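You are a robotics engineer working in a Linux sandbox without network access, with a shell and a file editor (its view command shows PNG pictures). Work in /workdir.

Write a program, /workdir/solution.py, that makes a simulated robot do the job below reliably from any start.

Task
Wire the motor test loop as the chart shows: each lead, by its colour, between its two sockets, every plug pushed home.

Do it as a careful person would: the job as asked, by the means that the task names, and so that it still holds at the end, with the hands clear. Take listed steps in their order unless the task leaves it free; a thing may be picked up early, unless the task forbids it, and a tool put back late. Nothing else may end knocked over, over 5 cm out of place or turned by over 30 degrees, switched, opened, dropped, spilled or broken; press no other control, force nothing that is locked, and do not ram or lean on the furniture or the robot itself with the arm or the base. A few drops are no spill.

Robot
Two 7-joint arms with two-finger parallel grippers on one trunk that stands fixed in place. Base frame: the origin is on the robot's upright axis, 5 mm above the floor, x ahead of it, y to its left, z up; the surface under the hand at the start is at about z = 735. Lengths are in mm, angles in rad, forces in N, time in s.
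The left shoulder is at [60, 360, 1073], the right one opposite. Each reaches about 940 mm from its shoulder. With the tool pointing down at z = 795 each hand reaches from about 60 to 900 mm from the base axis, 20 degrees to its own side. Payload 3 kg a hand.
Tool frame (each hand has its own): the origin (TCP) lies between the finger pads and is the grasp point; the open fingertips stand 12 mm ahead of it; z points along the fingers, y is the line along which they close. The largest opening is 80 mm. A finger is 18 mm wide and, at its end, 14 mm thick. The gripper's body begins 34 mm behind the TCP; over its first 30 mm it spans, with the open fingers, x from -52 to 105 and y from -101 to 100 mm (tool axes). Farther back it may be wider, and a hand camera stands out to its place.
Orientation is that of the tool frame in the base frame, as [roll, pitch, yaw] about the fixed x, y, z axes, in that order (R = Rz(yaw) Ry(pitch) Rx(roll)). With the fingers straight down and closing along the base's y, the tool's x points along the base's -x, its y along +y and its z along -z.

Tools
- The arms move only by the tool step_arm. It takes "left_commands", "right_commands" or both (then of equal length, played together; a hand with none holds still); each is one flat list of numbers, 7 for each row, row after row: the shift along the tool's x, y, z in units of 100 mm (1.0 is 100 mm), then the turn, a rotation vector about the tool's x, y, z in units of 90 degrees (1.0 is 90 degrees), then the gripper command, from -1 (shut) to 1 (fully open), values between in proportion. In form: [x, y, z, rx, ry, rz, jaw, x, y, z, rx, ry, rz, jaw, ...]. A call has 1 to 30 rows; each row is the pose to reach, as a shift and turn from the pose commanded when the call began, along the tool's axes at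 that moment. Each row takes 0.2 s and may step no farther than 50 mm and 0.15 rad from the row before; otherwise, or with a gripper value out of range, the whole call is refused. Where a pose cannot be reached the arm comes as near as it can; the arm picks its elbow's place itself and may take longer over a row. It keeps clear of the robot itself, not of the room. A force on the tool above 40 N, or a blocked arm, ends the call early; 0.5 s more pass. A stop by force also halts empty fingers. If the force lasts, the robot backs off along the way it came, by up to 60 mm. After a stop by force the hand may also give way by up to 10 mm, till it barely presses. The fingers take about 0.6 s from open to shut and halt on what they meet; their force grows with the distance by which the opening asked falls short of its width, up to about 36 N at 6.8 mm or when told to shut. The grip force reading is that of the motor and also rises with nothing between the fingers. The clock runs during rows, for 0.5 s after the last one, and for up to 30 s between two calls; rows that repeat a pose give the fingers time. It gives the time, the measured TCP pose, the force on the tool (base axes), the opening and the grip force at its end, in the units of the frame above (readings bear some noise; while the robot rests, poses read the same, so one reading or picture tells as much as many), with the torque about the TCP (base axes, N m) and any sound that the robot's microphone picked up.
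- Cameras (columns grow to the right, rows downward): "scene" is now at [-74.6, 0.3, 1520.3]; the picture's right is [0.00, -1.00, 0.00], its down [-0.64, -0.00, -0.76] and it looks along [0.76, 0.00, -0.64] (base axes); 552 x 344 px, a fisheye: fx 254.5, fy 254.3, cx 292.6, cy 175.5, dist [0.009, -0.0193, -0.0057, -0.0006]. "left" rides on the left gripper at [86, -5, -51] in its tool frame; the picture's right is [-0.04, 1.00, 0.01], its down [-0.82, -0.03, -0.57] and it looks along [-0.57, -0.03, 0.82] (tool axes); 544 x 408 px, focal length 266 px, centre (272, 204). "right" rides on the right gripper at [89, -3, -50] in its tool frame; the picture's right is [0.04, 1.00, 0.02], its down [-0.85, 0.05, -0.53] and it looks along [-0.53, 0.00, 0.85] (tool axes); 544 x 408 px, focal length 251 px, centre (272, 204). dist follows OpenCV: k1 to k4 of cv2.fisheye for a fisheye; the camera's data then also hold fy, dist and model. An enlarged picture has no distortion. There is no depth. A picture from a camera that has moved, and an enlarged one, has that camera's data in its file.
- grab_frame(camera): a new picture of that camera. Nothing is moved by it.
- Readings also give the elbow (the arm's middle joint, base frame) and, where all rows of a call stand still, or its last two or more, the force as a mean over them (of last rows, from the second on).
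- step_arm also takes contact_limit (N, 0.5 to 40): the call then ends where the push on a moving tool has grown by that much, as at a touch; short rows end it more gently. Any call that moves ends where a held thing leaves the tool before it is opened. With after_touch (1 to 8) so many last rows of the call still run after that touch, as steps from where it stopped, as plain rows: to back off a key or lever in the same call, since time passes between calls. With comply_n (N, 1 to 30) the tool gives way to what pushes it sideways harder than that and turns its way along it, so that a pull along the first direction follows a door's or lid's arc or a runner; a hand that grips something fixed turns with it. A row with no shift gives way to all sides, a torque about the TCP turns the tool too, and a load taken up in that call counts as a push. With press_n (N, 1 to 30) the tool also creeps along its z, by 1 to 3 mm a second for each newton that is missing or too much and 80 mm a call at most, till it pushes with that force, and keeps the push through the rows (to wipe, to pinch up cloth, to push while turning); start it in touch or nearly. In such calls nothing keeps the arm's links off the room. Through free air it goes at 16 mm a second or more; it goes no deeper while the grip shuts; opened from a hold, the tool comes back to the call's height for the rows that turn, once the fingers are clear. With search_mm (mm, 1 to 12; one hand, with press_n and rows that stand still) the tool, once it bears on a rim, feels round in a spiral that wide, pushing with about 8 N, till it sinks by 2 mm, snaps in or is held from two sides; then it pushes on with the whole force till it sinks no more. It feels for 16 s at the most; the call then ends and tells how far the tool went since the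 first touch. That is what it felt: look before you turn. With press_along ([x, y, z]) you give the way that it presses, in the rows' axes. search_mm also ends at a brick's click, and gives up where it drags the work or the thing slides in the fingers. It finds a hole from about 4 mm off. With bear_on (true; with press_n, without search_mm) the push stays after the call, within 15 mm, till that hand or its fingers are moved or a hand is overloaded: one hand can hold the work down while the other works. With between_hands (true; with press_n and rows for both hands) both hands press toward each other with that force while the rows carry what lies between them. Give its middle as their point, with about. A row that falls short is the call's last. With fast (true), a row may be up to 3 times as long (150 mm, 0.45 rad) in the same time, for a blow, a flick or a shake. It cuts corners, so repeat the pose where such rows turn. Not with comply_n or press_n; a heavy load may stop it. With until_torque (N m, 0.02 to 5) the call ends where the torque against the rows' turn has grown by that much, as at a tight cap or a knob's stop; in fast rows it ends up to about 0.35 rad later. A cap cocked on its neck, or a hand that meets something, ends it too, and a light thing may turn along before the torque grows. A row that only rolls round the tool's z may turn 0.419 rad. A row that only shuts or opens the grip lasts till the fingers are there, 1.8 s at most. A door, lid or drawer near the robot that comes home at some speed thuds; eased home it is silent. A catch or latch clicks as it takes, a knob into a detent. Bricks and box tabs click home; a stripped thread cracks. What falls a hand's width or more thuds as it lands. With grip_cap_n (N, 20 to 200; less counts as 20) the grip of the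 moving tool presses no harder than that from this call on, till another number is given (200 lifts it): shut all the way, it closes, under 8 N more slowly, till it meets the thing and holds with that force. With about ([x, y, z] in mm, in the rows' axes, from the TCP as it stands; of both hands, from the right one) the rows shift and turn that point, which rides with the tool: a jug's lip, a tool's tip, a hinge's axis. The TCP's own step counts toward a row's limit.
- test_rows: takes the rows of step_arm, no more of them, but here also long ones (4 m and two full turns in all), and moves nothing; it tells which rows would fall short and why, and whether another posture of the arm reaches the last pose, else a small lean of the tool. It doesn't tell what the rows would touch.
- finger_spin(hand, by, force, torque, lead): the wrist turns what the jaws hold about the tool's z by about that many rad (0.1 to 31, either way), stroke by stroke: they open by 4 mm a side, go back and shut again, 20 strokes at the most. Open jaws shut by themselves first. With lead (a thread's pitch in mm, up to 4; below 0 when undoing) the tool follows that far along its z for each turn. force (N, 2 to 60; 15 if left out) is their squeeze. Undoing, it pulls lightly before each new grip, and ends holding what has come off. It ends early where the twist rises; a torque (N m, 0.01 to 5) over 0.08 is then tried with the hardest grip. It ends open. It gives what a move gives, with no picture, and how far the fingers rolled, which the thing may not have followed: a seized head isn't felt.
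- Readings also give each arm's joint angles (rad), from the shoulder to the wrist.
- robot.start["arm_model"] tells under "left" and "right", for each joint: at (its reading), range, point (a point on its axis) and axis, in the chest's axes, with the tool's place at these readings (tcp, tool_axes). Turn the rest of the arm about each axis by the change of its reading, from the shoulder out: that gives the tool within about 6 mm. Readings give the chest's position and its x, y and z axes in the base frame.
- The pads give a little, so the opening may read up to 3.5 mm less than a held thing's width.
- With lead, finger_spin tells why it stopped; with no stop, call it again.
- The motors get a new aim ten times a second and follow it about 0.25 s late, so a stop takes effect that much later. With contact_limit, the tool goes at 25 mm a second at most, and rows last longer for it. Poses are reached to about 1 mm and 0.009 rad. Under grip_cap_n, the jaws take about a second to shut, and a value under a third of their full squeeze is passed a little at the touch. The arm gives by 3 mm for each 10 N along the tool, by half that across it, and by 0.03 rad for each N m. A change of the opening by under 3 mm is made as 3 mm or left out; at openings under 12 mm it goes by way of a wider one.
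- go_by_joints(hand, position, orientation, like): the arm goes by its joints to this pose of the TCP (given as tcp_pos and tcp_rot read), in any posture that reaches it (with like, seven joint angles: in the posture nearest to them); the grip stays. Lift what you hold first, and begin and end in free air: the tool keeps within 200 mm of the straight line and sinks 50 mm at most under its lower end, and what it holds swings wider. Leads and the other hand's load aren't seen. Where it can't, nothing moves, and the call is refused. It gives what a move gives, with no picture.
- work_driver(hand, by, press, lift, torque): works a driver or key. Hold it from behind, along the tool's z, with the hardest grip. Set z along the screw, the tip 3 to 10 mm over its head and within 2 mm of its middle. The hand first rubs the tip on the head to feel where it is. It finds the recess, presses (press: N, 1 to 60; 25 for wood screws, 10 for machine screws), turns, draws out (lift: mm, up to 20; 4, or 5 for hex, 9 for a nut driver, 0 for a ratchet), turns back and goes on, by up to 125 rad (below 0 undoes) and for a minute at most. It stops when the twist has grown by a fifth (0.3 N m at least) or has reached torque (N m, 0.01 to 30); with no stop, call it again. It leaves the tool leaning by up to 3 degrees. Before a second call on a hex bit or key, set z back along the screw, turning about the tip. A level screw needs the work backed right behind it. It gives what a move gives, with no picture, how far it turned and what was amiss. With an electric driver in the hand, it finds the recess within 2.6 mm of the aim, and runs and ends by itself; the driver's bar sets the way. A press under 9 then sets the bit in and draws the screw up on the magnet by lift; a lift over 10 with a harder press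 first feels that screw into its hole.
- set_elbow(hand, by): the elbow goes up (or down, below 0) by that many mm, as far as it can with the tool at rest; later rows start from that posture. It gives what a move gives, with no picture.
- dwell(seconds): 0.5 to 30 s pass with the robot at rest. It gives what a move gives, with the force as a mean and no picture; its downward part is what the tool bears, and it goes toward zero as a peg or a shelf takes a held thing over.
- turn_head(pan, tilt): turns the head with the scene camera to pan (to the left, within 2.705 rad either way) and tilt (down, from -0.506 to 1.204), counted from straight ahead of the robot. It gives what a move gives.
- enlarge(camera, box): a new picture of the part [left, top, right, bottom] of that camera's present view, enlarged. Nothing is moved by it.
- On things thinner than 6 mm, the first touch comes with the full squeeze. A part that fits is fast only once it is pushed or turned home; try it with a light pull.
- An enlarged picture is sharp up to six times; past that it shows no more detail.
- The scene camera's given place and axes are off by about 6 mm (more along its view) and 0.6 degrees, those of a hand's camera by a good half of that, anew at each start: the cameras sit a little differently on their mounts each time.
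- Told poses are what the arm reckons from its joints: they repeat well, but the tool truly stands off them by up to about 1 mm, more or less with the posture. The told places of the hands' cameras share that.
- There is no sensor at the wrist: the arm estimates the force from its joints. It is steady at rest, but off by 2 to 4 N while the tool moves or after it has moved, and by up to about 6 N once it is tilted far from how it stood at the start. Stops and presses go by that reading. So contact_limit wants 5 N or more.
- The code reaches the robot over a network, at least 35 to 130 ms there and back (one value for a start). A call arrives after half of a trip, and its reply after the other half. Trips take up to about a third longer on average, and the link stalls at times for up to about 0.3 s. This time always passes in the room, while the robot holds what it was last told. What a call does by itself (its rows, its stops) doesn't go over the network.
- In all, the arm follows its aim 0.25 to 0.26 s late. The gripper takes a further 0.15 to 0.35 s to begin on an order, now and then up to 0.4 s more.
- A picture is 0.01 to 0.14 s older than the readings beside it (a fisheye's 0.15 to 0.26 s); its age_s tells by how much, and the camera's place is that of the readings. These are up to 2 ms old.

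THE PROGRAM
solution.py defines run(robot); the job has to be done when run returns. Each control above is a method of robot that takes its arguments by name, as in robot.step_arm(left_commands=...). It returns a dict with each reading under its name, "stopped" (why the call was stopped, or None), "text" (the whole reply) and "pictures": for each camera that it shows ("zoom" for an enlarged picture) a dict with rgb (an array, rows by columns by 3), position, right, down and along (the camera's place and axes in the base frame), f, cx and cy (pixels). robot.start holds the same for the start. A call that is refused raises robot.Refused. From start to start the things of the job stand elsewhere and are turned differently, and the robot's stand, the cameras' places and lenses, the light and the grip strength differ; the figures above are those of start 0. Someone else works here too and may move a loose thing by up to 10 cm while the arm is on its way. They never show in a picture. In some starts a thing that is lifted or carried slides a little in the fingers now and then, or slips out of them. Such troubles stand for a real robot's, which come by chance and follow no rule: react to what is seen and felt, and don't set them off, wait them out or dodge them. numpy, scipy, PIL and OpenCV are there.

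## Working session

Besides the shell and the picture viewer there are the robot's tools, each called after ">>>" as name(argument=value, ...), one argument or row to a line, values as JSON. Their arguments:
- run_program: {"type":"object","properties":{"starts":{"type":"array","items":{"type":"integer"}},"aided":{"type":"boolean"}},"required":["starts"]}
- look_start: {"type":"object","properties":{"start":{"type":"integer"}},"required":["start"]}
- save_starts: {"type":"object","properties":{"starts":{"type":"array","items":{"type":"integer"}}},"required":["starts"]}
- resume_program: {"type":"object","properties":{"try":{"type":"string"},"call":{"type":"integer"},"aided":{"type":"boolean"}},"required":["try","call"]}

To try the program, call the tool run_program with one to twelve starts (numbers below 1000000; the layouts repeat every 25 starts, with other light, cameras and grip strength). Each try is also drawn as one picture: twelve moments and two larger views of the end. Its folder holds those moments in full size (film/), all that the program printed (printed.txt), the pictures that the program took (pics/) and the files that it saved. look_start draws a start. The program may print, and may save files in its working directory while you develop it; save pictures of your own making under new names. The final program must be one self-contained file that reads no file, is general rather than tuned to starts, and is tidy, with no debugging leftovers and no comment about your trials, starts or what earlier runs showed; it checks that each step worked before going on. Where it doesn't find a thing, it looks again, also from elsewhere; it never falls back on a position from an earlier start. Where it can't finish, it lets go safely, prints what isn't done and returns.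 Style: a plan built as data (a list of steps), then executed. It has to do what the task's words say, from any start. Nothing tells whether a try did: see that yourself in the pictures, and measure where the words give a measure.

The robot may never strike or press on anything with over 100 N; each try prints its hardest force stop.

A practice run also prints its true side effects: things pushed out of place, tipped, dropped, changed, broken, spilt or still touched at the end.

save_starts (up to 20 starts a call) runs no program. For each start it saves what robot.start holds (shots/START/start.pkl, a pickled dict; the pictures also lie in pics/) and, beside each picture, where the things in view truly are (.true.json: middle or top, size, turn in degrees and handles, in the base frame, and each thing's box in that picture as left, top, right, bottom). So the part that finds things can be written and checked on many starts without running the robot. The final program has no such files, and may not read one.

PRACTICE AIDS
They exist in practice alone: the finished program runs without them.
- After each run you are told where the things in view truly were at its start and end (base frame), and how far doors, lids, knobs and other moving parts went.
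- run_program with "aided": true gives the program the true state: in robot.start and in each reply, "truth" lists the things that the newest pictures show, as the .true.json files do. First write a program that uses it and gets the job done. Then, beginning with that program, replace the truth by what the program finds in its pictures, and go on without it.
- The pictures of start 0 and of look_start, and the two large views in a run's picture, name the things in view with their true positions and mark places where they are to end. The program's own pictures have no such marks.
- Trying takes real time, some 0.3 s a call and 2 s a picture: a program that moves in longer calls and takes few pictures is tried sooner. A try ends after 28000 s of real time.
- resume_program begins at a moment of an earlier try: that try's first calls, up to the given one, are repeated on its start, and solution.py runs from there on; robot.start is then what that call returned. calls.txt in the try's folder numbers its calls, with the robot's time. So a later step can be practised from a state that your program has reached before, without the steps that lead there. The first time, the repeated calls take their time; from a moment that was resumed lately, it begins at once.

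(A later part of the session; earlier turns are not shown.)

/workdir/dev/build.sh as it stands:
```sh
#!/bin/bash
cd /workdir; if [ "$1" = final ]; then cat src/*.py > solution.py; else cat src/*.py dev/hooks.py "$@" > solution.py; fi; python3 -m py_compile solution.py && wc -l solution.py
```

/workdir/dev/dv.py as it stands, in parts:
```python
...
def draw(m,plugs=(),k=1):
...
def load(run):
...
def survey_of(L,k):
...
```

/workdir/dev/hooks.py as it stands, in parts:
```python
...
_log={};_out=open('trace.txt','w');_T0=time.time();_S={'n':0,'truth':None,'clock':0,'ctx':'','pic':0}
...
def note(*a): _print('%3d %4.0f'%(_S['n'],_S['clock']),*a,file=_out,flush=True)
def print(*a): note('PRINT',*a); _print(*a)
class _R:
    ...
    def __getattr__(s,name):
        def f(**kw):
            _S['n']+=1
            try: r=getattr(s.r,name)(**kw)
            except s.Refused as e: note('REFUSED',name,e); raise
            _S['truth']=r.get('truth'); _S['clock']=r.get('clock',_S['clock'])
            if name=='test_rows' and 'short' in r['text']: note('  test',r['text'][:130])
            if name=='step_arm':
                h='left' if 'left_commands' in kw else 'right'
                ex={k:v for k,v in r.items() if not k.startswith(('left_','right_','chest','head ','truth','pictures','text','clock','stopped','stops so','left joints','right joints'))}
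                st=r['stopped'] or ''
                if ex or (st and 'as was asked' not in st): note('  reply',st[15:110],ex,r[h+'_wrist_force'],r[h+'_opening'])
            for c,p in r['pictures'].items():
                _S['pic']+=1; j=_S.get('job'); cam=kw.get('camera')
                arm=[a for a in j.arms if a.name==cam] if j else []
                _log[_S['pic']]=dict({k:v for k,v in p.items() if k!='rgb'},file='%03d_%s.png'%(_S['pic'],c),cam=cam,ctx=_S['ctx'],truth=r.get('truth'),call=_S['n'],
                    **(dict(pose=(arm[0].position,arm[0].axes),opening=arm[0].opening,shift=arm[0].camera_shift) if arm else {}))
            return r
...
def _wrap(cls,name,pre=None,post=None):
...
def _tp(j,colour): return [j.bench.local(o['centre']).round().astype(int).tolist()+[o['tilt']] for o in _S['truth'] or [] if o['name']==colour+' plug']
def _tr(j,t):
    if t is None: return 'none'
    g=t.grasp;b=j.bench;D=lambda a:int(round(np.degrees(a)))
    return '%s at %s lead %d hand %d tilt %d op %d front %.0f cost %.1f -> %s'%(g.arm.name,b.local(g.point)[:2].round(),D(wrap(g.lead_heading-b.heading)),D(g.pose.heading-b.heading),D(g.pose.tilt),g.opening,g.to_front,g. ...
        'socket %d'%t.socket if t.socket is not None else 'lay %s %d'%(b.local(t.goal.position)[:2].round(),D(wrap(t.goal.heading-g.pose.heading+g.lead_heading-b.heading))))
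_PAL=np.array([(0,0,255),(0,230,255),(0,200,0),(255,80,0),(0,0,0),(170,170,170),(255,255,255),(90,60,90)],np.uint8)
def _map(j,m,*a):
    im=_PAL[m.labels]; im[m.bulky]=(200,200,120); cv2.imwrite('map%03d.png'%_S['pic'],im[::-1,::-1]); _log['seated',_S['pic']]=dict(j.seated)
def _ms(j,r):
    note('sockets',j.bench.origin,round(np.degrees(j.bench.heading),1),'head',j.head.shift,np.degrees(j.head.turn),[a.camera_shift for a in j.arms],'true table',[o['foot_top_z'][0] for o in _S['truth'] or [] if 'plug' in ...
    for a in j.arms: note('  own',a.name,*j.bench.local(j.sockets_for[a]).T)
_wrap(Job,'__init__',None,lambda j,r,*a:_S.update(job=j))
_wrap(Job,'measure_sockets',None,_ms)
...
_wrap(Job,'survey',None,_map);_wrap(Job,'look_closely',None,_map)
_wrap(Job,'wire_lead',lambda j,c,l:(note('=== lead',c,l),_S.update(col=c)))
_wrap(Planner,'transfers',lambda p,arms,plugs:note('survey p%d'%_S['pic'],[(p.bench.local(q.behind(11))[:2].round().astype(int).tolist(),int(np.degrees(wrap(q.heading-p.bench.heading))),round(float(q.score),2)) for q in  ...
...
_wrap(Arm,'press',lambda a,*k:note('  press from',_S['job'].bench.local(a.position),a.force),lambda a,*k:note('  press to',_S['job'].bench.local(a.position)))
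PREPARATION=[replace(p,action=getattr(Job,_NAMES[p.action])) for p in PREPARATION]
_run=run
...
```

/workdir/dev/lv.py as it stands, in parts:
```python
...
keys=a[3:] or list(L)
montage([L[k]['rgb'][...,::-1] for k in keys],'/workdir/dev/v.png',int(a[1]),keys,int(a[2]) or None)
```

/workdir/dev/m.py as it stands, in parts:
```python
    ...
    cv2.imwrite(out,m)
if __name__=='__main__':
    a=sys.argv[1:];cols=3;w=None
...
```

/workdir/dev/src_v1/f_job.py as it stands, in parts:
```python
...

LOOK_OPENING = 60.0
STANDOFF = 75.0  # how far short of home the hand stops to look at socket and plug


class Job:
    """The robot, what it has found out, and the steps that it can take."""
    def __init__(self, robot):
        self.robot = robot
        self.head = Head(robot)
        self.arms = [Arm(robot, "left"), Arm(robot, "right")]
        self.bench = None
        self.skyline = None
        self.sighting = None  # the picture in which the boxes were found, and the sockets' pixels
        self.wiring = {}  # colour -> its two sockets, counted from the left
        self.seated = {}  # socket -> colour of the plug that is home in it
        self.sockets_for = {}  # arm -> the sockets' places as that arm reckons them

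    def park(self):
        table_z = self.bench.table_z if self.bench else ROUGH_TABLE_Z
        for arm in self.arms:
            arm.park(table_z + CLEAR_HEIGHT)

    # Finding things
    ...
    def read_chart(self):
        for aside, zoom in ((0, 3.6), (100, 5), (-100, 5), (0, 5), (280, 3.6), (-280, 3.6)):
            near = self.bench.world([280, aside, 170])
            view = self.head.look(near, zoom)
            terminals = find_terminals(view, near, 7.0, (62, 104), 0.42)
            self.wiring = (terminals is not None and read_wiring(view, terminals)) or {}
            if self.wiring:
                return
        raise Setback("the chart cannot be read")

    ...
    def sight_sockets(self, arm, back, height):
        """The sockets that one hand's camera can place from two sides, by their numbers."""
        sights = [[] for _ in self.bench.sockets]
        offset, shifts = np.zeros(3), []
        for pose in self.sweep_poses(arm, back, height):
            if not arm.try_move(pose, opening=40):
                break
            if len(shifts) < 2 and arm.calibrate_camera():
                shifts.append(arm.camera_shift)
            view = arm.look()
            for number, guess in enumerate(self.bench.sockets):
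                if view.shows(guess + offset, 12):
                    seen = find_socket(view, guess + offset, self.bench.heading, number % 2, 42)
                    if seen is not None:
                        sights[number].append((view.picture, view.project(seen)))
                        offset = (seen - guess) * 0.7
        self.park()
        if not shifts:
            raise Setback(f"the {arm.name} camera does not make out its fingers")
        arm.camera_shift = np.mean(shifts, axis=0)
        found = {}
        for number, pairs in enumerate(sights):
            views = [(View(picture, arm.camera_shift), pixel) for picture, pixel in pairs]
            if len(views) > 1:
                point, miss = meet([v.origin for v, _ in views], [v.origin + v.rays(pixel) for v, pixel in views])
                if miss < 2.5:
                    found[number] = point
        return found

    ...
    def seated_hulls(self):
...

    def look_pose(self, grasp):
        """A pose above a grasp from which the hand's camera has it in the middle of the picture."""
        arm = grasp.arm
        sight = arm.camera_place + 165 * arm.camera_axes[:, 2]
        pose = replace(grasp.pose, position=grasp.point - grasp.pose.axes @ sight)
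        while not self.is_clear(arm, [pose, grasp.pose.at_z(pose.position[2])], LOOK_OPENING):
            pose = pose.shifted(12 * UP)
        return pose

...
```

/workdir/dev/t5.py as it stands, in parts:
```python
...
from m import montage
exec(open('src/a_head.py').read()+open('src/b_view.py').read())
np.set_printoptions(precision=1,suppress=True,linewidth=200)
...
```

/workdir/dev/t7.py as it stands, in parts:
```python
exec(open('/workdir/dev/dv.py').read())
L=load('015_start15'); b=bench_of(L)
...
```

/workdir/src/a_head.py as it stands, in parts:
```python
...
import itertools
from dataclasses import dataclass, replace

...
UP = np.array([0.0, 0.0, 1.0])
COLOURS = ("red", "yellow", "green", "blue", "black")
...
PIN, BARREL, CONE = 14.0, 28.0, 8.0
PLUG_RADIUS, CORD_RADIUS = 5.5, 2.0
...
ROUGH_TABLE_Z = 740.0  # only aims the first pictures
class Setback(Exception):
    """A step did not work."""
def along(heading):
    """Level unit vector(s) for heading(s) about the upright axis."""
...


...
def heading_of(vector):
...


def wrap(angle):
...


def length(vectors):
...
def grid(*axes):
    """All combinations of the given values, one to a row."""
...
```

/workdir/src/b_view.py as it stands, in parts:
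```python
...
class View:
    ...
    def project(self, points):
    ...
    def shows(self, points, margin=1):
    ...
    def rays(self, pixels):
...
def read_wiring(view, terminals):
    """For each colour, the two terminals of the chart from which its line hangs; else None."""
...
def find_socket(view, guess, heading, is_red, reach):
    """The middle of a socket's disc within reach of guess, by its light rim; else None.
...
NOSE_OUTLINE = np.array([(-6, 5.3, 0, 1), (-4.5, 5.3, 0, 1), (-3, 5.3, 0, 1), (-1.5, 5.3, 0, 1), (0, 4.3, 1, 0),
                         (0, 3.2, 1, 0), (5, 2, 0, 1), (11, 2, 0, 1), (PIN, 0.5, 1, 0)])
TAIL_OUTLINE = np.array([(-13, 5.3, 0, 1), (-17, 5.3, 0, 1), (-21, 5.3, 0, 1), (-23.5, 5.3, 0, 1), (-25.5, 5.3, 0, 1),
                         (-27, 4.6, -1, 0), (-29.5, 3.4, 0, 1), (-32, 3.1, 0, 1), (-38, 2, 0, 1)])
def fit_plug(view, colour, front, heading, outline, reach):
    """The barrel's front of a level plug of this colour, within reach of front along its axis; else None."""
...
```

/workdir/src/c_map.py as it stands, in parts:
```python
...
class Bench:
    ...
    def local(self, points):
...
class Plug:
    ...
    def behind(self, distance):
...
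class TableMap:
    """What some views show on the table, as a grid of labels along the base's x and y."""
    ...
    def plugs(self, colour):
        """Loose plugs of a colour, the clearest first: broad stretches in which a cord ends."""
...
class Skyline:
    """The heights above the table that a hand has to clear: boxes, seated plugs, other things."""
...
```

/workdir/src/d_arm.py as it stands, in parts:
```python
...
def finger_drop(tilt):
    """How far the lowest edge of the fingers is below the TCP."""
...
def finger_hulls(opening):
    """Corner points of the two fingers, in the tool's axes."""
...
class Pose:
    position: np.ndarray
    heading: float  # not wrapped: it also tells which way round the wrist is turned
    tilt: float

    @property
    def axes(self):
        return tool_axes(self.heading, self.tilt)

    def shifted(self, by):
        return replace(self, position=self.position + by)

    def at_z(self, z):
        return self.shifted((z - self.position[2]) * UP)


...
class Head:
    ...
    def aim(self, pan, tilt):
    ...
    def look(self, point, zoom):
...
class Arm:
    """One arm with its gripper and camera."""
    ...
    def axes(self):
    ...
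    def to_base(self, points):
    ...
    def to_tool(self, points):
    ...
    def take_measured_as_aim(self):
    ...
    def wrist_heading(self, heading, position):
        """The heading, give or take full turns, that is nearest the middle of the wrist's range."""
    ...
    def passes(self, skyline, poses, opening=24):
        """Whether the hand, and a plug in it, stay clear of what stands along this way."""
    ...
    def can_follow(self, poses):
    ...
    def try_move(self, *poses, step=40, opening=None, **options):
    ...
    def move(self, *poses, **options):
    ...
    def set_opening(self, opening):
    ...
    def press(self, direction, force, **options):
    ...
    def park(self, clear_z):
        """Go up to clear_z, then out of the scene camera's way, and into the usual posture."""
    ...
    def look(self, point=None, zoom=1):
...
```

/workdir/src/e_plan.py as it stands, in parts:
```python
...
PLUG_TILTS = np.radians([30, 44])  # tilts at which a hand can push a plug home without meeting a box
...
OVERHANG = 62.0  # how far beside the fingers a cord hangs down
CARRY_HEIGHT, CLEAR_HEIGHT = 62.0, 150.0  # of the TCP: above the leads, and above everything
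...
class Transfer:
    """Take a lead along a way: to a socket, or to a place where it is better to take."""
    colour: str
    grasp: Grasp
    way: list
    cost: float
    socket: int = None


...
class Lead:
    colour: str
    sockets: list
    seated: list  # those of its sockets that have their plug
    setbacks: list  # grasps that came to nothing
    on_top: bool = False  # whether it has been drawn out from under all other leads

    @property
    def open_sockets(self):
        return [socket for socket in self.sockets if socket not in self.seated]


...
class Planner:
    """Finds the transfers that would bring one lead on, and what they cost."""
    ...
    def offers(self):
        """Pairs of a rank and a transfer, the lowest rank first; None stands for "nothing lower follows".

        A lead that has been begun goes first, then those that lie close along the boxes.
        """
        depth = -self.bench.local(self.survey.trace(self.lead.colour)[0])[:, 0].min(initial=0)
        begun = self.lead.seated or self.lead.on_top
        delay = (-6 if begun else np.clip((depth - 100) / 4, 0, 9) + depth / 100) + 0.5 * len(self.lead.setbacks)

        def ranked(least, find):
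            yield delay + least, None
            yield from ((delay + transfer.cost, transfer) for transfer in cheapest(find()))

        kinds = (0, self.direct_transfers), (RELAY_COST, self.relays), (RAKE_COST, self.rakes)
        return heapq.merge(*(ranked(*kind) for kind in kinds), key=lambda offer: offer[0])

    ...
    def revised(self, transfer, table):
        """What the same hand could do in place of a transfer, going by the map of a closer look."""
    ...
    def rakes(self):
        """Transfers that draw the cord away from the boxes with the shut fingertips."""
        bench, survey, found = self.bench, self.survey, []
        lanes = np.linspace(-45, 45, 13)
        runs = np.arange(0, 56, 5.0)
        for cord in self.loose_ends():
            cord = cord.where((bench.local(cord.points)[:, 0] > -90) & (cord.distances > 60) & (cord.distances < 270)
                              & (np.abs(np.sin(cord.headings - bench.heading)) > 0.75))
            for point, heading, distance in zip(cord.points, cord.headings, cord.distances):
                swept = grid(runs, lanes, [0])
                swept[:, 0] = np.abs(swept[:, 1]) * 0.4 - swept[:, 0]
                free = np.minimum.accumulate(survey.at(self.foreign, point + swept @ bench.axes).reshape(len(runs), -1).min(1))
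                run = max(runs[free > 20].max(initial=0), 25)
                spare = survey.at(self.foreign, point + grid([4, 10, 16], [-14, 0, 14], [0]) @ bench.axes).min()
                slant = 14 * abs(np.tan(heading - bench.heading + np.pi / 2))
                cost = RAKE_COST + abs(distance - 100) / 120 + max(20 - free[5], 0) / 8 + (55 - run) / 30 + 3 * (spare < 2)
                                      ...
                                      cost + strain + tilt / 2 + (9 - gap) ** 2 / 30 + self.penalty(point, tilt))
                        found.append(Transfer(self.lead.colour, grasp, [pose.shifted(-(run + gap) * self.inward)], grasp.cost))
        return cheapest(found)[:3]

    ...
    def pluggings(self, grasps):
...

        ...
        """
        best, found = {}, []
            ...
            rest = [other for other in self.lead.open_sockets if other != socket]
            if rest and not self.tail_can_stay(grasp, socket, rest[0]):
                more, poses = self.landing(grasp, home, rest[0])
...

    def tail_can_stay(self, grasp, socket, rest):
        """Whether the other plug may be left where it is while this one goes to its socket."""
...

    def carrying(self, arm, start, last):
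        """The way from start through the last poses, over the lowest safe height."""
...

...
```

```bash
cd /workdir && python3 - <<'E'
s=open('src/e_plan.py').read()
s=s.replace("    on_top: bool = False  # whether it has been drawn out from under all other leads\n","    moved_last: bool = False\n")
s=s.replace("begun = self.lead.seated or self.lead.on_top","begun = self.lead.seated or self.lead.moved_last")
s=s.replace("if rest and not self.tail_can_stay(grasp, socket, rest[0]):","if rest:")
a=s.index("    def tail_can_stay"); b=s.index("    def carrying")
s=s[:a]+s[b:]
s=s.replace('''    colour: str
    grasp: Grasp
    way: list
''','''    planner: "Planner"
    grasp: Grasp
    way: list
''').replace("Transfer(self.lead.colour, ","Transfer(self, ")
open('src/e_plan.py','w').write(s)

s=open('src/f_job.py').read()
s=s.replace('''LOOK_OPENING = 60.0
STANDOFF = 75.0  # how far short of home the hand stops to look at socket and plug
''','''LOOK_OPENING = 60.0
TOUCH_FORCE, SNAG_FORCE, PUSH_FORCE = 6, 9, 27
MOST_TRANSFERS = 45
''')
s=s.replace('''        self.wiring = {}  # colour -> its two sockets, counted from the left
        self.seated = {}  # socket -> colour of the plug that is home in it
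        self.sockets_for = {}  # arm -> the sockets' places as that arm reckons them
''','''        self.leads = []
        self.sockets_for = {}  # arm -> the sockets' places as that arm reckons them
        self.transfers_left = MOST_TRANSFERS

    @property
    def inward(self):
        return along(self.bench.heading)

    @property
    def seated(self):
        return [socket for lead in self.leads for socket in lead.seated]
''')
s=s.replace('''            self.wiring = (terminals is not None and read_wiring(view, terminals)) or {}
            if self.wiring:
                return
''','''            wiring = terminals is not None and read_wiring(view, terminals)
            if wiring:
                self.leads = [Lead(colour, sockets, [], []) for colour, sockets in wiring.items()]
                return
''')
s=s.replace("view.shows(guess + offset, 12)","view.shows(guess + offset, -25)")
a=s.index("    def look_pose(self, grasp)")
s=s[:a]+'''    def reach(self, arm, pose, opening):
        """Take an empty hand to a pose, over the top of everything unless the straight way is free."""
        over = max(self.bench.table_z + CLEAR_HEIGHT, pose.position[2])
        detour = [arm.aim.at_z(max(over, arm.aim.position[2])), pose.at_z(over)]
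        arm.move(*([] if arm.passes(self.skyline, [arm.aim, pose], opening) else detour), pose, opening=opening)

    def look_pose(self, grasp):
        """A pose above a grasp from which the hand's camera has it in the middle of the picture."""
        arm = grasp.arm
        sight = arm.camera_place + 165 * arm.camera_axes[:, 2]
        pose = replace(grasp.pose, position=grasp.point - grasp.pose.axes @ sight)
        while not arm.passes(self.skyline, [pose, grasp.pose.at_z(pose.position[2])], LOOK_OPENING):
            pose = pose.shifted(12 * UP)
        return pose

    def look_closely(self, grasp):
        arm = grasp.arm
        self.reach(arm, self.look_pose(grasp), LOOK_OPENING)
        hulls = [arm.to_base(finger) for finger in finger_hulls(arm.opening)] + self.seated_hulls()
        corners = grasp.point + grid([-110, 110], [-110, 110], [0])
        return TableMap(self.bench, [arm.look(grasp.point, 1.7)], corners, 0.5, grasp.point[2] - self.bench.table_z, hulls)

    # Handling a lead

    def seat_next_plug(self):
        """Bring one more plug home; leads that cannot be taken as they lie are laid out first."""
        while self.transfers_left > 0:
            self.transfers_left -= 1
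            survey = self.survey()
            offers = [Planner(survey, self.skyline, self.arms, lead).offers() for lead in self.leads if lead.open_sockets]
            transfer = self.first_in_reach(t for _, t in heapq.merge(*offers, key=lambda offer: offer[0]) if t)
            if transfer is None:
                raise Setback("no lead can be taken as it lies")
            lead, arm = transfer.planner.lead, transfer.grasp.arm
            arm.sounds.clear()
            try:
                transfer = self.confirm(transfer)
                self.carry_out(transfer)
            except Setback as setback:
                print(f"{lead.colour} lead: {setback}; trying again")
                lead.setbacks.append(transfer.grasp)
                self.give_up(transfer)
            if arm.heard("pop"):
                self.inspect()
            if transfer.socket in lead.seated:
                return
        raise Setback("the leads have been moved often enough")

    def first_in_reach(self, transfers):
        for transfer in itertools.islice(transfers, 25):
            grasp = transfer.grasp
            if grasp.arm.can_follow([self.look_pose(grasp), grasp.pose, *transfer.way]):
                return transfer
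        return None

    def confirm(self, transfer):
        """Look from the hand and fit the transfer to what lies there now."""
        if transfer.grasp.is_rake:
            return transfer
        for _ in range(3):
            planned = transfer.grasp
            transfer = self.first_in_reach(transfer.planner.revised(transfer, self.look_closely(planned)))
            if transfer is None:
                raise Setback("seen from close by, it cannot be taken there")
            if length(transfer.grasp.point - planned.point) < 36:
                return transfer
        raise Setback("it does not lie where it was seen")

    def carry_out(self, transfer):
        grasp, arm = transfer.grasp, transfer.grasp.arm
        rise = self.touch_down(grasp)
        for lead in self.leads:
            lead.moved_last = lead is transfer.planner.lead
        if grasp.is_rake:
            self.rake(arm, transfer.way[0].shifted(rise * UP))
            return
        arm.set_opening(0)
        self.check_hold(grasp)
        front = arm.to_tool(grasp.point + rise * UP + grasp.to_front * along(grasp.pose.heading)) * [1, 0, 1]
        self.carry(transfer)
        if transfer.socket is not None:
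            self.plug_in(arm, transfer.planner.lead, transfer.socket, front)

    def touch_down(self, grasp):
        """Feel for the table with the fingers; gives how much higher than expected it is."""
        arm = grasp.arm
        z = max(min(arm.aim.position[2], self.bench.table_z + CLEAR_HEIGHT), self.bench.table_z + CARRY_HEIGHT)
        self.reach(arm, grasp.pose.at_z(z), grasp.opening)
        arm.move(grasp.pose.shifted(22 * UP), step=30)
        arm.move(grasp.pose.shifted(14 * UP), step=3)
        arm.take_measured_as_aim()
        for _ in range(2):
            arm.try_move(grasp.pose.shifted(-4 * UP), step=1.5, contact_limit=TOUCH_FORCE)
            rise = arm.position[2] - grasp.pose.position[2]
            if rise < 2.2:
                break
        if rise > (4.0 if grasp.on_barrel else 2.5):
            raise Setback("a finger came down on something")
        return rise

    @staticmethod
    def check_hold(grasp):
        least, most = (6.5, 11.5) if grasp.on_barrel else (0.6, 8.0)
        if not least < grasp.arm.opening < most:
            raise Setback(f"the fingers do not hold it (they are {grasp.arm.opening} mm apart)")

    def carry(self, transfer):
        """Follow a transfer's way: by feel while the lead may snag, and at its end if that is the table."""
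        arm, way = transfer.grasp.arm, transfer.way
        arm.move(*way[:2], step=25, contact_limit=SNAG_FORCE)
        self.check_hold(transfer.grasp)
        if transfer.socket is None:
            arm.move(*way[2:-1], step=14)
            arm.try_move(way[-1].shifted(1.5 * UP), step=4, contact_limit=SNAG_FORCE)
            self.release(arm)
        else:
            arm.move(*way[2:], step=14)
            self.check_hold(transfer.grasp)

    def rake(self, arm, end):
        arm.try_move(arm.aim.at_z(end.position[2] + 0.5), step=1)
        arm.try_move(end.shifted(0.5 * UP), step=5, contact_limit=SNAG_FORCE + 3)
        arm.move(arm.aim.shifted(5 * self.inward + UP), arm.aim.shifted(5 * self.inward + 30 * UP), step=6)

    def release(self, arm):
        """Open the hand wide before it leaves, as a cord may spring up between the fingers."""
        arm.set_opening(20)
        low, high = arm.aim.shifted(12 * UP), arm.aim.shifted(45 * UP)
        arm.try_move(low, step=5)
        arm.set_opening(next((width for width in (75, 55, 35) if arm.passes(self.skyline, [low, high], width)), 20))
        arm.try_move(high, step=7)

    def give_up(self, transfer):
        """Put a lead that is still in the hand down on a free spot."""
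        grasp, arm = transfer.grasp, transfer.grasp.arm
        if arm.holds and arm.position[2] > grasp.pose.position[2] + 8:
            laying = transfer.planner.laying(grasp, arm.aim)
            with suppress(Setback):
                if laying and arm.can_follow(laying.way):
                    self.carry(laying)
        self.let_go(arm)

    def let_go(self, arm):
        """Lower whatever the hand still holds to the table, clear of the boxes, and open it."""
        if not arm.holds:
            return
        down = arm.aim.at_z(self.bench.table_z + finger_drop(arm.aim.tilt))
        if arm.position[2] > down.position[2] + 8:
            for _ in range(12):
                if self.bench.local(down.position)[0] < -110 and arm.passes(self.skyline, [down]):
                    break
                down = down.shifted(-15 * self.inward)
            arm.try_move(down.at_z(arm.aim.position[2]), step=15, contact_limit=SNAG_FORCE)
            arm.try_move(arm.aim.at_z(down.position[2] + 1.5), step=15, contact_limit=SNAG_FORCE)
        self.release(arm)

    # Plugging in

    def plug_in(self, arm, lead, number, front):
        """Push the plug in the hand home. front is its barrel's front as taken, in the tool's axes."""
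        standoff, socket = arm.aim, self.sight_socket(arm, number)
        for lift in (0, 4.5, -4.5):
            view = arm.look(arm.to_base(front) - 10 * self.inward, 2.5)
            seen = fit_plug(view, lead.colour, arm.to_base(front), self.bench.heading, NOSE_OUTLINE, 12)
            if seen is None or not -5 < (seen - arm.to_base(front)) @ self.inward < 10:
                raise Setback("the plug does not sit well in the fingers")
            home = replace(standoff, position=socket + lift * UP - standoff.axes @ (arm.to_tool(seen) * [1, 0, 1]))
            if self.insert(arm, home):
                arm.set_opening(19)
                arm.move(arm.aim.shifted(22 * UP - 6 * self.inward), step=8)
                if not self.check_seat(arm, lead, number):
                    raise Setback("the plug is not in its socket")
                return
            arm.move(arm.aim.shifted(-30 * self.inward), step=4)
            arm.move(standoff, step=15)
        raise Setback("the plug does not go in")

    def sight_socket(self, arm, number):
        """A socket's place, bettered by a look from where the hand is."""
        socket = self.sockets_for[arm][number]
        view = arm.look(socket, 2.5)
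        seen = find_socket(view, socket, self.bench.heading, number % 2, 6)
        if seen is None:
            return socket
        ray = view.rays(view.project(seen))
        return view.origin + ray * ((socket - view.origin) @ ray)

    def insert(self, arm, home):
        """Feel the pin into its hole and push; tells whether the plug snapped in."""
        arm.move(home.shifted(-(PIN + 22) * self.inward), step=15)
        for gap in (12, 4):
            arm.move(home.shifted(-(PIN + gap) * self.inward), step=2.5)
            arm.take_measured_as_aim()
        snaps = arm.heard("snap")
        arm.try_move(home, step=1.5, contact_limit=TOUCH_FORCE)
        arm.press(self.inward, PUSH_FORCE, search_mm=5)
        return arm.heard("snap") > snaps

    def seat_pose(self, arm, number, back, height, tilt):
        """A pose facing a socket, back from it and above it."""
        position = self.sockets_for[arm][number] - back * self.inward + height * UP
        return Pose(position, arm.wrist_heading(self.bench.heading, position), tilt)

    def check_seat(self, arm, lead, number):
        """See whether a socket has the lead's plug, push that home if it stands out, and note the result."""
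        socket, is_home = self.sockets_for[arm][number], False
        for _ in range(3):
            self.reach(arm, self.seat_pose(arm, number, 60, 55, np.radians(40)), 40)
            view = arm.look(socket - 20 * self.inward, 3)
            front = fit_plug(view, lead.colour, socket - 5 * self.inward, self.bench.heading, TAIL_OUTLINE, 9)
            is_home = front is not None and (socket - front) @ self.inward < 2.2
            if is_home or front is None:
                break
            self.push_home(arm, number, (socket - front) @ self.inward)
        lead.seated = [other for other in lead.seated if other != number] + [number] * int(is_home)
        return is_home

    def push_home(self, arm, number, gap):
        """Take a plug that stands out by its cone, and push against the back of its barrel."""
        tilt = PLUG_TILTS[0]
        pose = self.seat_pose(arm, number, gap + BARREL + 14, finger_drop(tilt) - PLUG_RADIUS - 3, tilt)
        arm.move(pose.shifted(25 * UP), opening=20)
        arm.move(pose, step=4, contact_limit=TOUCH_FORCE)
        arm.set_opening(0)
        arm.press(self.inward, PUSH_FORCE + 3)
        arm.set_opening(19)
        arm.move(arm.aim.shifted(25 * UP), step=8)

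    def inspect(self):
        """Look at every plug that should be home."""
        for number, lead in sorted((number, lead) for lead in self.leads for number in lead.seated):
            arm = min(self.arms, key=lambda arm: length(arm.shoulder - self.bench.sockets[number]))
            self.park(but=arm)
            if not self.check_seat(arm, lead, number):
                print(f"{lead.colour} lead: a plug has come out again")


@dataclass(frozen=True)
class Step:
    title: str
    action: object


PREPARATION = [
    Step("clear the view", Job.park),
    Step("find the boxes", Job.find_boxes),
    Step("read the chart", Job.read_chart),
    Step("measure the sockets", Job.measure_sockets),
]
CLOSING = [Step("take the hands away", Job.park)]
WIRING_ROUNDS = 5


def wiring_plan(job):
    """One step for each socket that still lacks its plug, and a check of them all."""
    steps = [Step("plug in an end", Job.seat_next_plug) for lead in job.leads for _ in lead.open_sockets]
    return steps + [Step("check the plugs", Job.inspect)] if steps else []


def execute(job, plan):
    """Take the steps in their order, up to the first that fails; tells whether all worked."""
    for step in plan:
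        try:
            step.action(job)
        except (Setback, job.robot.Refused) as trouble:
            print(f"Could not {step.title}: {trouble}")
            for arm in job.arms:
                job.let_go(arm)
            return False
    return True


def run(robot):
    job = Job(robot)
    if execute(job, PREPARATION):
        for _ in range(WIRING_ROUNDS):
            execute(job, wiring_plan(job))
    execute(job, CLOSING)
    done = [lead.colour for lead in job.leads if not lead.open_sockets]
    left_over = [colour for colour in COLOURS if colour not in done]
    print(f"Not done: the {', '.join(left_over)} lead(s)." if left_over else "All leads are connected.")
'''
s=s.replace('''    def park(self):
        table_z = self.bench.table_z if self.bench else ROUGH_TABLE_Z
        for arm in self.arms:
            arm.park(table_z + CLEAR_HEIGHT)
''','''    def park(self, but=None):
        table_z = self.bench.table_z if self.bench else ROUGH_TABLE_Z
        for arm in self.arms:
            if arm is not but:
                arm.park(table_z + CLEAR_HEIGHT)
''')
open('src/f_job.py','w').write(s)

s=open('src/e_plan.py').read()
s=s.replace('''    @property
    def on_barrel(self):''','''    @property
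    def is_rake(self):
        return self.opening == 0

    @property
    def on_barrel(self):''')
open('src/e_plan.py','w').write(s)
s=open('src/a_head.py').read()
s=s.replace("from dataclasses","from contextlib import suppress\nfrom dataclasses")
open('src/a_head.py','w').write(s)
s=open('src/d_arm.py').read()
s=s.replace('''    @property
    def force(self):
        return np.array(self.reply[f"{self.name}_wrist_force"])
''','''    @property
    def holds(self):
        return self.asked_opening == 0 and self.opening > 0.6

    def heard(self, sound):
        """How often the sound has come from this arm's moves since its sounds were cleared."""
        return sum(noted.count(sound) for noted in self.sounds)
''')
open('src/d_arm.py','w').write(s)

s=open('dev/hooks.py').read()
a=s.index("def _tr(j,t):"); b=s.index("_PAL=")
s=s[:a]+'''def _tr(j,t):
    if t is None: return 'none'
    g=t.grasp;b=j.bench;D=lambda a:int(round(np.degrees(a)));e=t.way[-1];X=lambda p:b.local(p)[:2].round().astype(int).tolist()
    if t.socket is not None:
        what='socket %d'%t.socket
        if len(t.way)>3: what+=' top %s land %s %d'%(X(t.way[2].position),X(t.way[3].position-OVERHANG*b.axes[0]),D(wrap(heading_of(t.way[-3].position-t.way[-2].position)-b.heading)))
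    elif g.is_rake: what='rake to %s'%X(e.position)
    else: what='lay %s %d'%(X(e.position+(g.to_front-11)*along(e.heading-g.flip)),D(wrap(e.heading-g.flip-b.heading)))
    return '%s %s at %s lead %d hand %d tilt %d op %d front %.0f cost %.1f/%.1f -> %s'%(t.planner.lead.colour,g.arm.name[0].upper(),X(g.point),D(wrap(g.lead_heading-b.heading)),D(g.pose.heading-b.heading),D(g.pose.tilt),g.opening,g.to_front,g.cost,t.cost,what)
'''+s[b:]
s=s.replace("dict(j.seated)","list(j.seated); _log['leads',_S['pic']]=[(l.colour,l.sockets,list(l.seated),l.moved_last) for l in j.leads]")
s=s.replace("    for a in j.arms: note('  own',a.name,*j.bench.local(j.sockets_for[a]).T)\n","")
a=s.index("_wrap(Job,'wire_lead'"); b=s.index("PREPARATION=")
s=s[:a]+'''def _pl(j,t):
    p=t.planner; note('== p%d'%_S['pic'],_tr(j,t)); note('   saw',[(p.bench.local(q.behind(11))[:2].round().astype(int).tolist(),int(np.degrees(wrap(q.heading-p.bench.heading))),round(float(q.score),2)) for q in p.plugs],_tp(j,p.lead.colour))
_wrap(Job,'confirm',_pl,lambda j,r,t:note('   do p%d'%_S['pic'],_tr(j,r)))
_wrap(Job,'carry',lambda j,t:note('   took rise %.1f op %.1f grip %.0f'%(t.grasp.arm.position[2]-t.grasp.pose.position[2],t.grasp.arm.opening,t.grasp.arm.reply[t.grasp.arm.name+'_grip_force'])))
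_wrap(Job,'plug_in')
_wrap(Job,'insert',None,lambda j,r,arm,home:note('   insert p%d'%_S['pic'],r,j.bench.axes@(arm.position-home.position)))
_wrap(Job,'check_seat',None,lambda j,r,arm,l,n:note('   seat p%d'%_S['pic'],n,r,_tp(j,l.colour)))
_wrap(Job,'push_home',lambda j,arm,n,g:note('   PUSH HOME',n,g))
_wrap(Job,'inspect',lambda j:note('   INSPECT'))
'''+s[b:]
s=s.replace("if ex or (st and 'as was asked' not in st): note(","if ex.get('heard')=='snap' and 'search_mm' in kw: pass\n                elif ex or (st and ('as was asked' not in st or kw.get('contact_limit',0)>6)): note(")
open('dev/hooks.py','w').write(s)
E
dev/build.sh
cat > dev/tp.py <<'E'
exec(open('/workdir/dev/dv.py').read())
h=open('/workdir/dev/hooks.py').read(); exec(h[h.index('def _tr(j,t):'):h.index('_PAL=')])
class FR:
    def __init__(s,n): s.start=pickle.load(open('/workdir/shots/%d/start.pkl'%n,'rb'))
W={'red': [1, 3], 'yellow': [2, 7], 'green': [6, 9], 'blue': [5, 8], 'black': [0, 4]}
def show(b,m,seated,n,top=3,leads=None):
    arms=[Arm(FR(n),x) for x in('left','right')]; sk=Skyline(b,m,seated)
    class J: bench=b
    for c,s in W.items():
        lead=Lead(c,s,[x for x in s if x in seated],[])
        if not lead.open_sockets: continue
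        t=time.time(); p=Planner(m,sk,arms,lead); o=[(r,x) for r,x in p.offers() if x]
        print(c,len(o),'%.1fs'%(time.time()-t),[(b.local(q.behind(11))[:2].round().astype(int).tolist(),int(np.degrees(wrap(q.heading-b.heading)))) for q in p.plugs])
        for r,x in o[:top]: print('   %.1f'%r,_tr(J,x))
if __name__=='__main__':
    L=load(sys.argv[1]); t=time.time(); b,V,m,seated=survey_of(L,int(sys.argv[2])); print('map %.1fs'%(time.time()-t))
    show(b,m,seated,int(sys.argv[1].split('start')[1])%25)
    cv2.imwrite('/workdir/dev/v.png',draw(m,[p for c in COLOURS for p in m.plugs(c)[:2]]))
E
python3 dev/tp.py 013_start0 23
```

```text
1682 solution.py
map 0.4s
red 26 1.1s [([-128, -225], -97), ([-136, 224], 62)]
   12.8 red L at [-140, 217] lead 62 hand 62 tilt 30 op 16 front 19 cost 1.5/1.8 -> socket 3 top [-98, 220] land [-230, 380] 63
   13.0 red L at [-140, 217] lead 62 hand 62 tilt 30 op 16 front 19 cost 1.5/2.0 -> socket 1 top [-98, 220] land [-160, 100] -26
   13.4 red L at [-140, 217] lead 62 hand 62 tilt 44 op 16 front 19 cost 2.1/2.4 -> socket 3 top [-98, 220] land [-230, 380] 63
yellow 21 0.8s [([-149, 325], 89), ([-244, -92], -126)]
   12.3 yellow L at [-149, 317] lead 90 hand 90 tilt 30 op 22 front 19 cost 0.0/0.8 -> socket 2 top [-98, 280] land [-240, -50] -59
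   12.3 yellow R at [-239, -86] lead -127 hand -127 tilt 30 op 22 front 19 cost 0.0/0.8 -> socket 7 top [-98, -90] land [-240, -30] 46
   12.8 yellow L at [-149, 317] lead 90 hand 90 tilt 44 op 22 front 19 cost 0.6/1.3 -> socket 2 top [-98, 280] land [-140, 30] -21
green 9 0.6s [([-28, -151], -123), ([-15, 286], 62)]
   7.8 green R at [-43, 4] lead -54 hand -29 tilt 44 op 25 front 180 cost 3.1/6.8 -> lay [-167, -320] -100
   8.1 green L at [-43, 4] lead -54 hand -29 tilt 44 op 25 front 180 cost 3.1/7.1 -> lay [-126, -319] -60
   8.5 green L at [-59, 24] lead -49 hand 156 tilt -15 op 25 front 206 cost 3.8/7.5 -> lay [-242, -199] -120
blue 26 0.9s [([-254, 286], 99), ([-157, -191], -76)]
   12.0 blue R at [-159, -183] lead -76 hand -76 tilt 30 op 22 front 19 cost 0.2/0.4 -> socket 5 top [-98, -180] land [-110, -320] -38
   12.2 blue R at [-159, -183] lead -76 hand -76 tilt 30 op 22 front 19 cost 0.2/0.7 -> socket 8 top [-98, -180] land [-190, -150] 22
   12.5 blue R at [-159, -183] lead -76 hand -76 tilt 44 op 22 front 19 cost 0.7/0.9 -> socket 5 top [-98, -180] land [-110, -320] -38
black 9 0.6s [([-46, 275], 67), ([-39, -189], -42)]
   15.8 black R at [-69, -155] lead -49 hand -204 tilt 0 op 25 front 59 cost 0.3/4.2 -> lay [-100, -329] -40
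   16.1 black R at [-77, -143] lead -63 hand -38 tilt 15 op 25 front 74 cost 0.9/4.5 -> lay [-155, -332] -100
   17.2 black L at [-78, -141] lead -64 hand 141 tilt -15 op 25 front 76 cost 1.9/5.6 -> lay [-242, -199] -120
```

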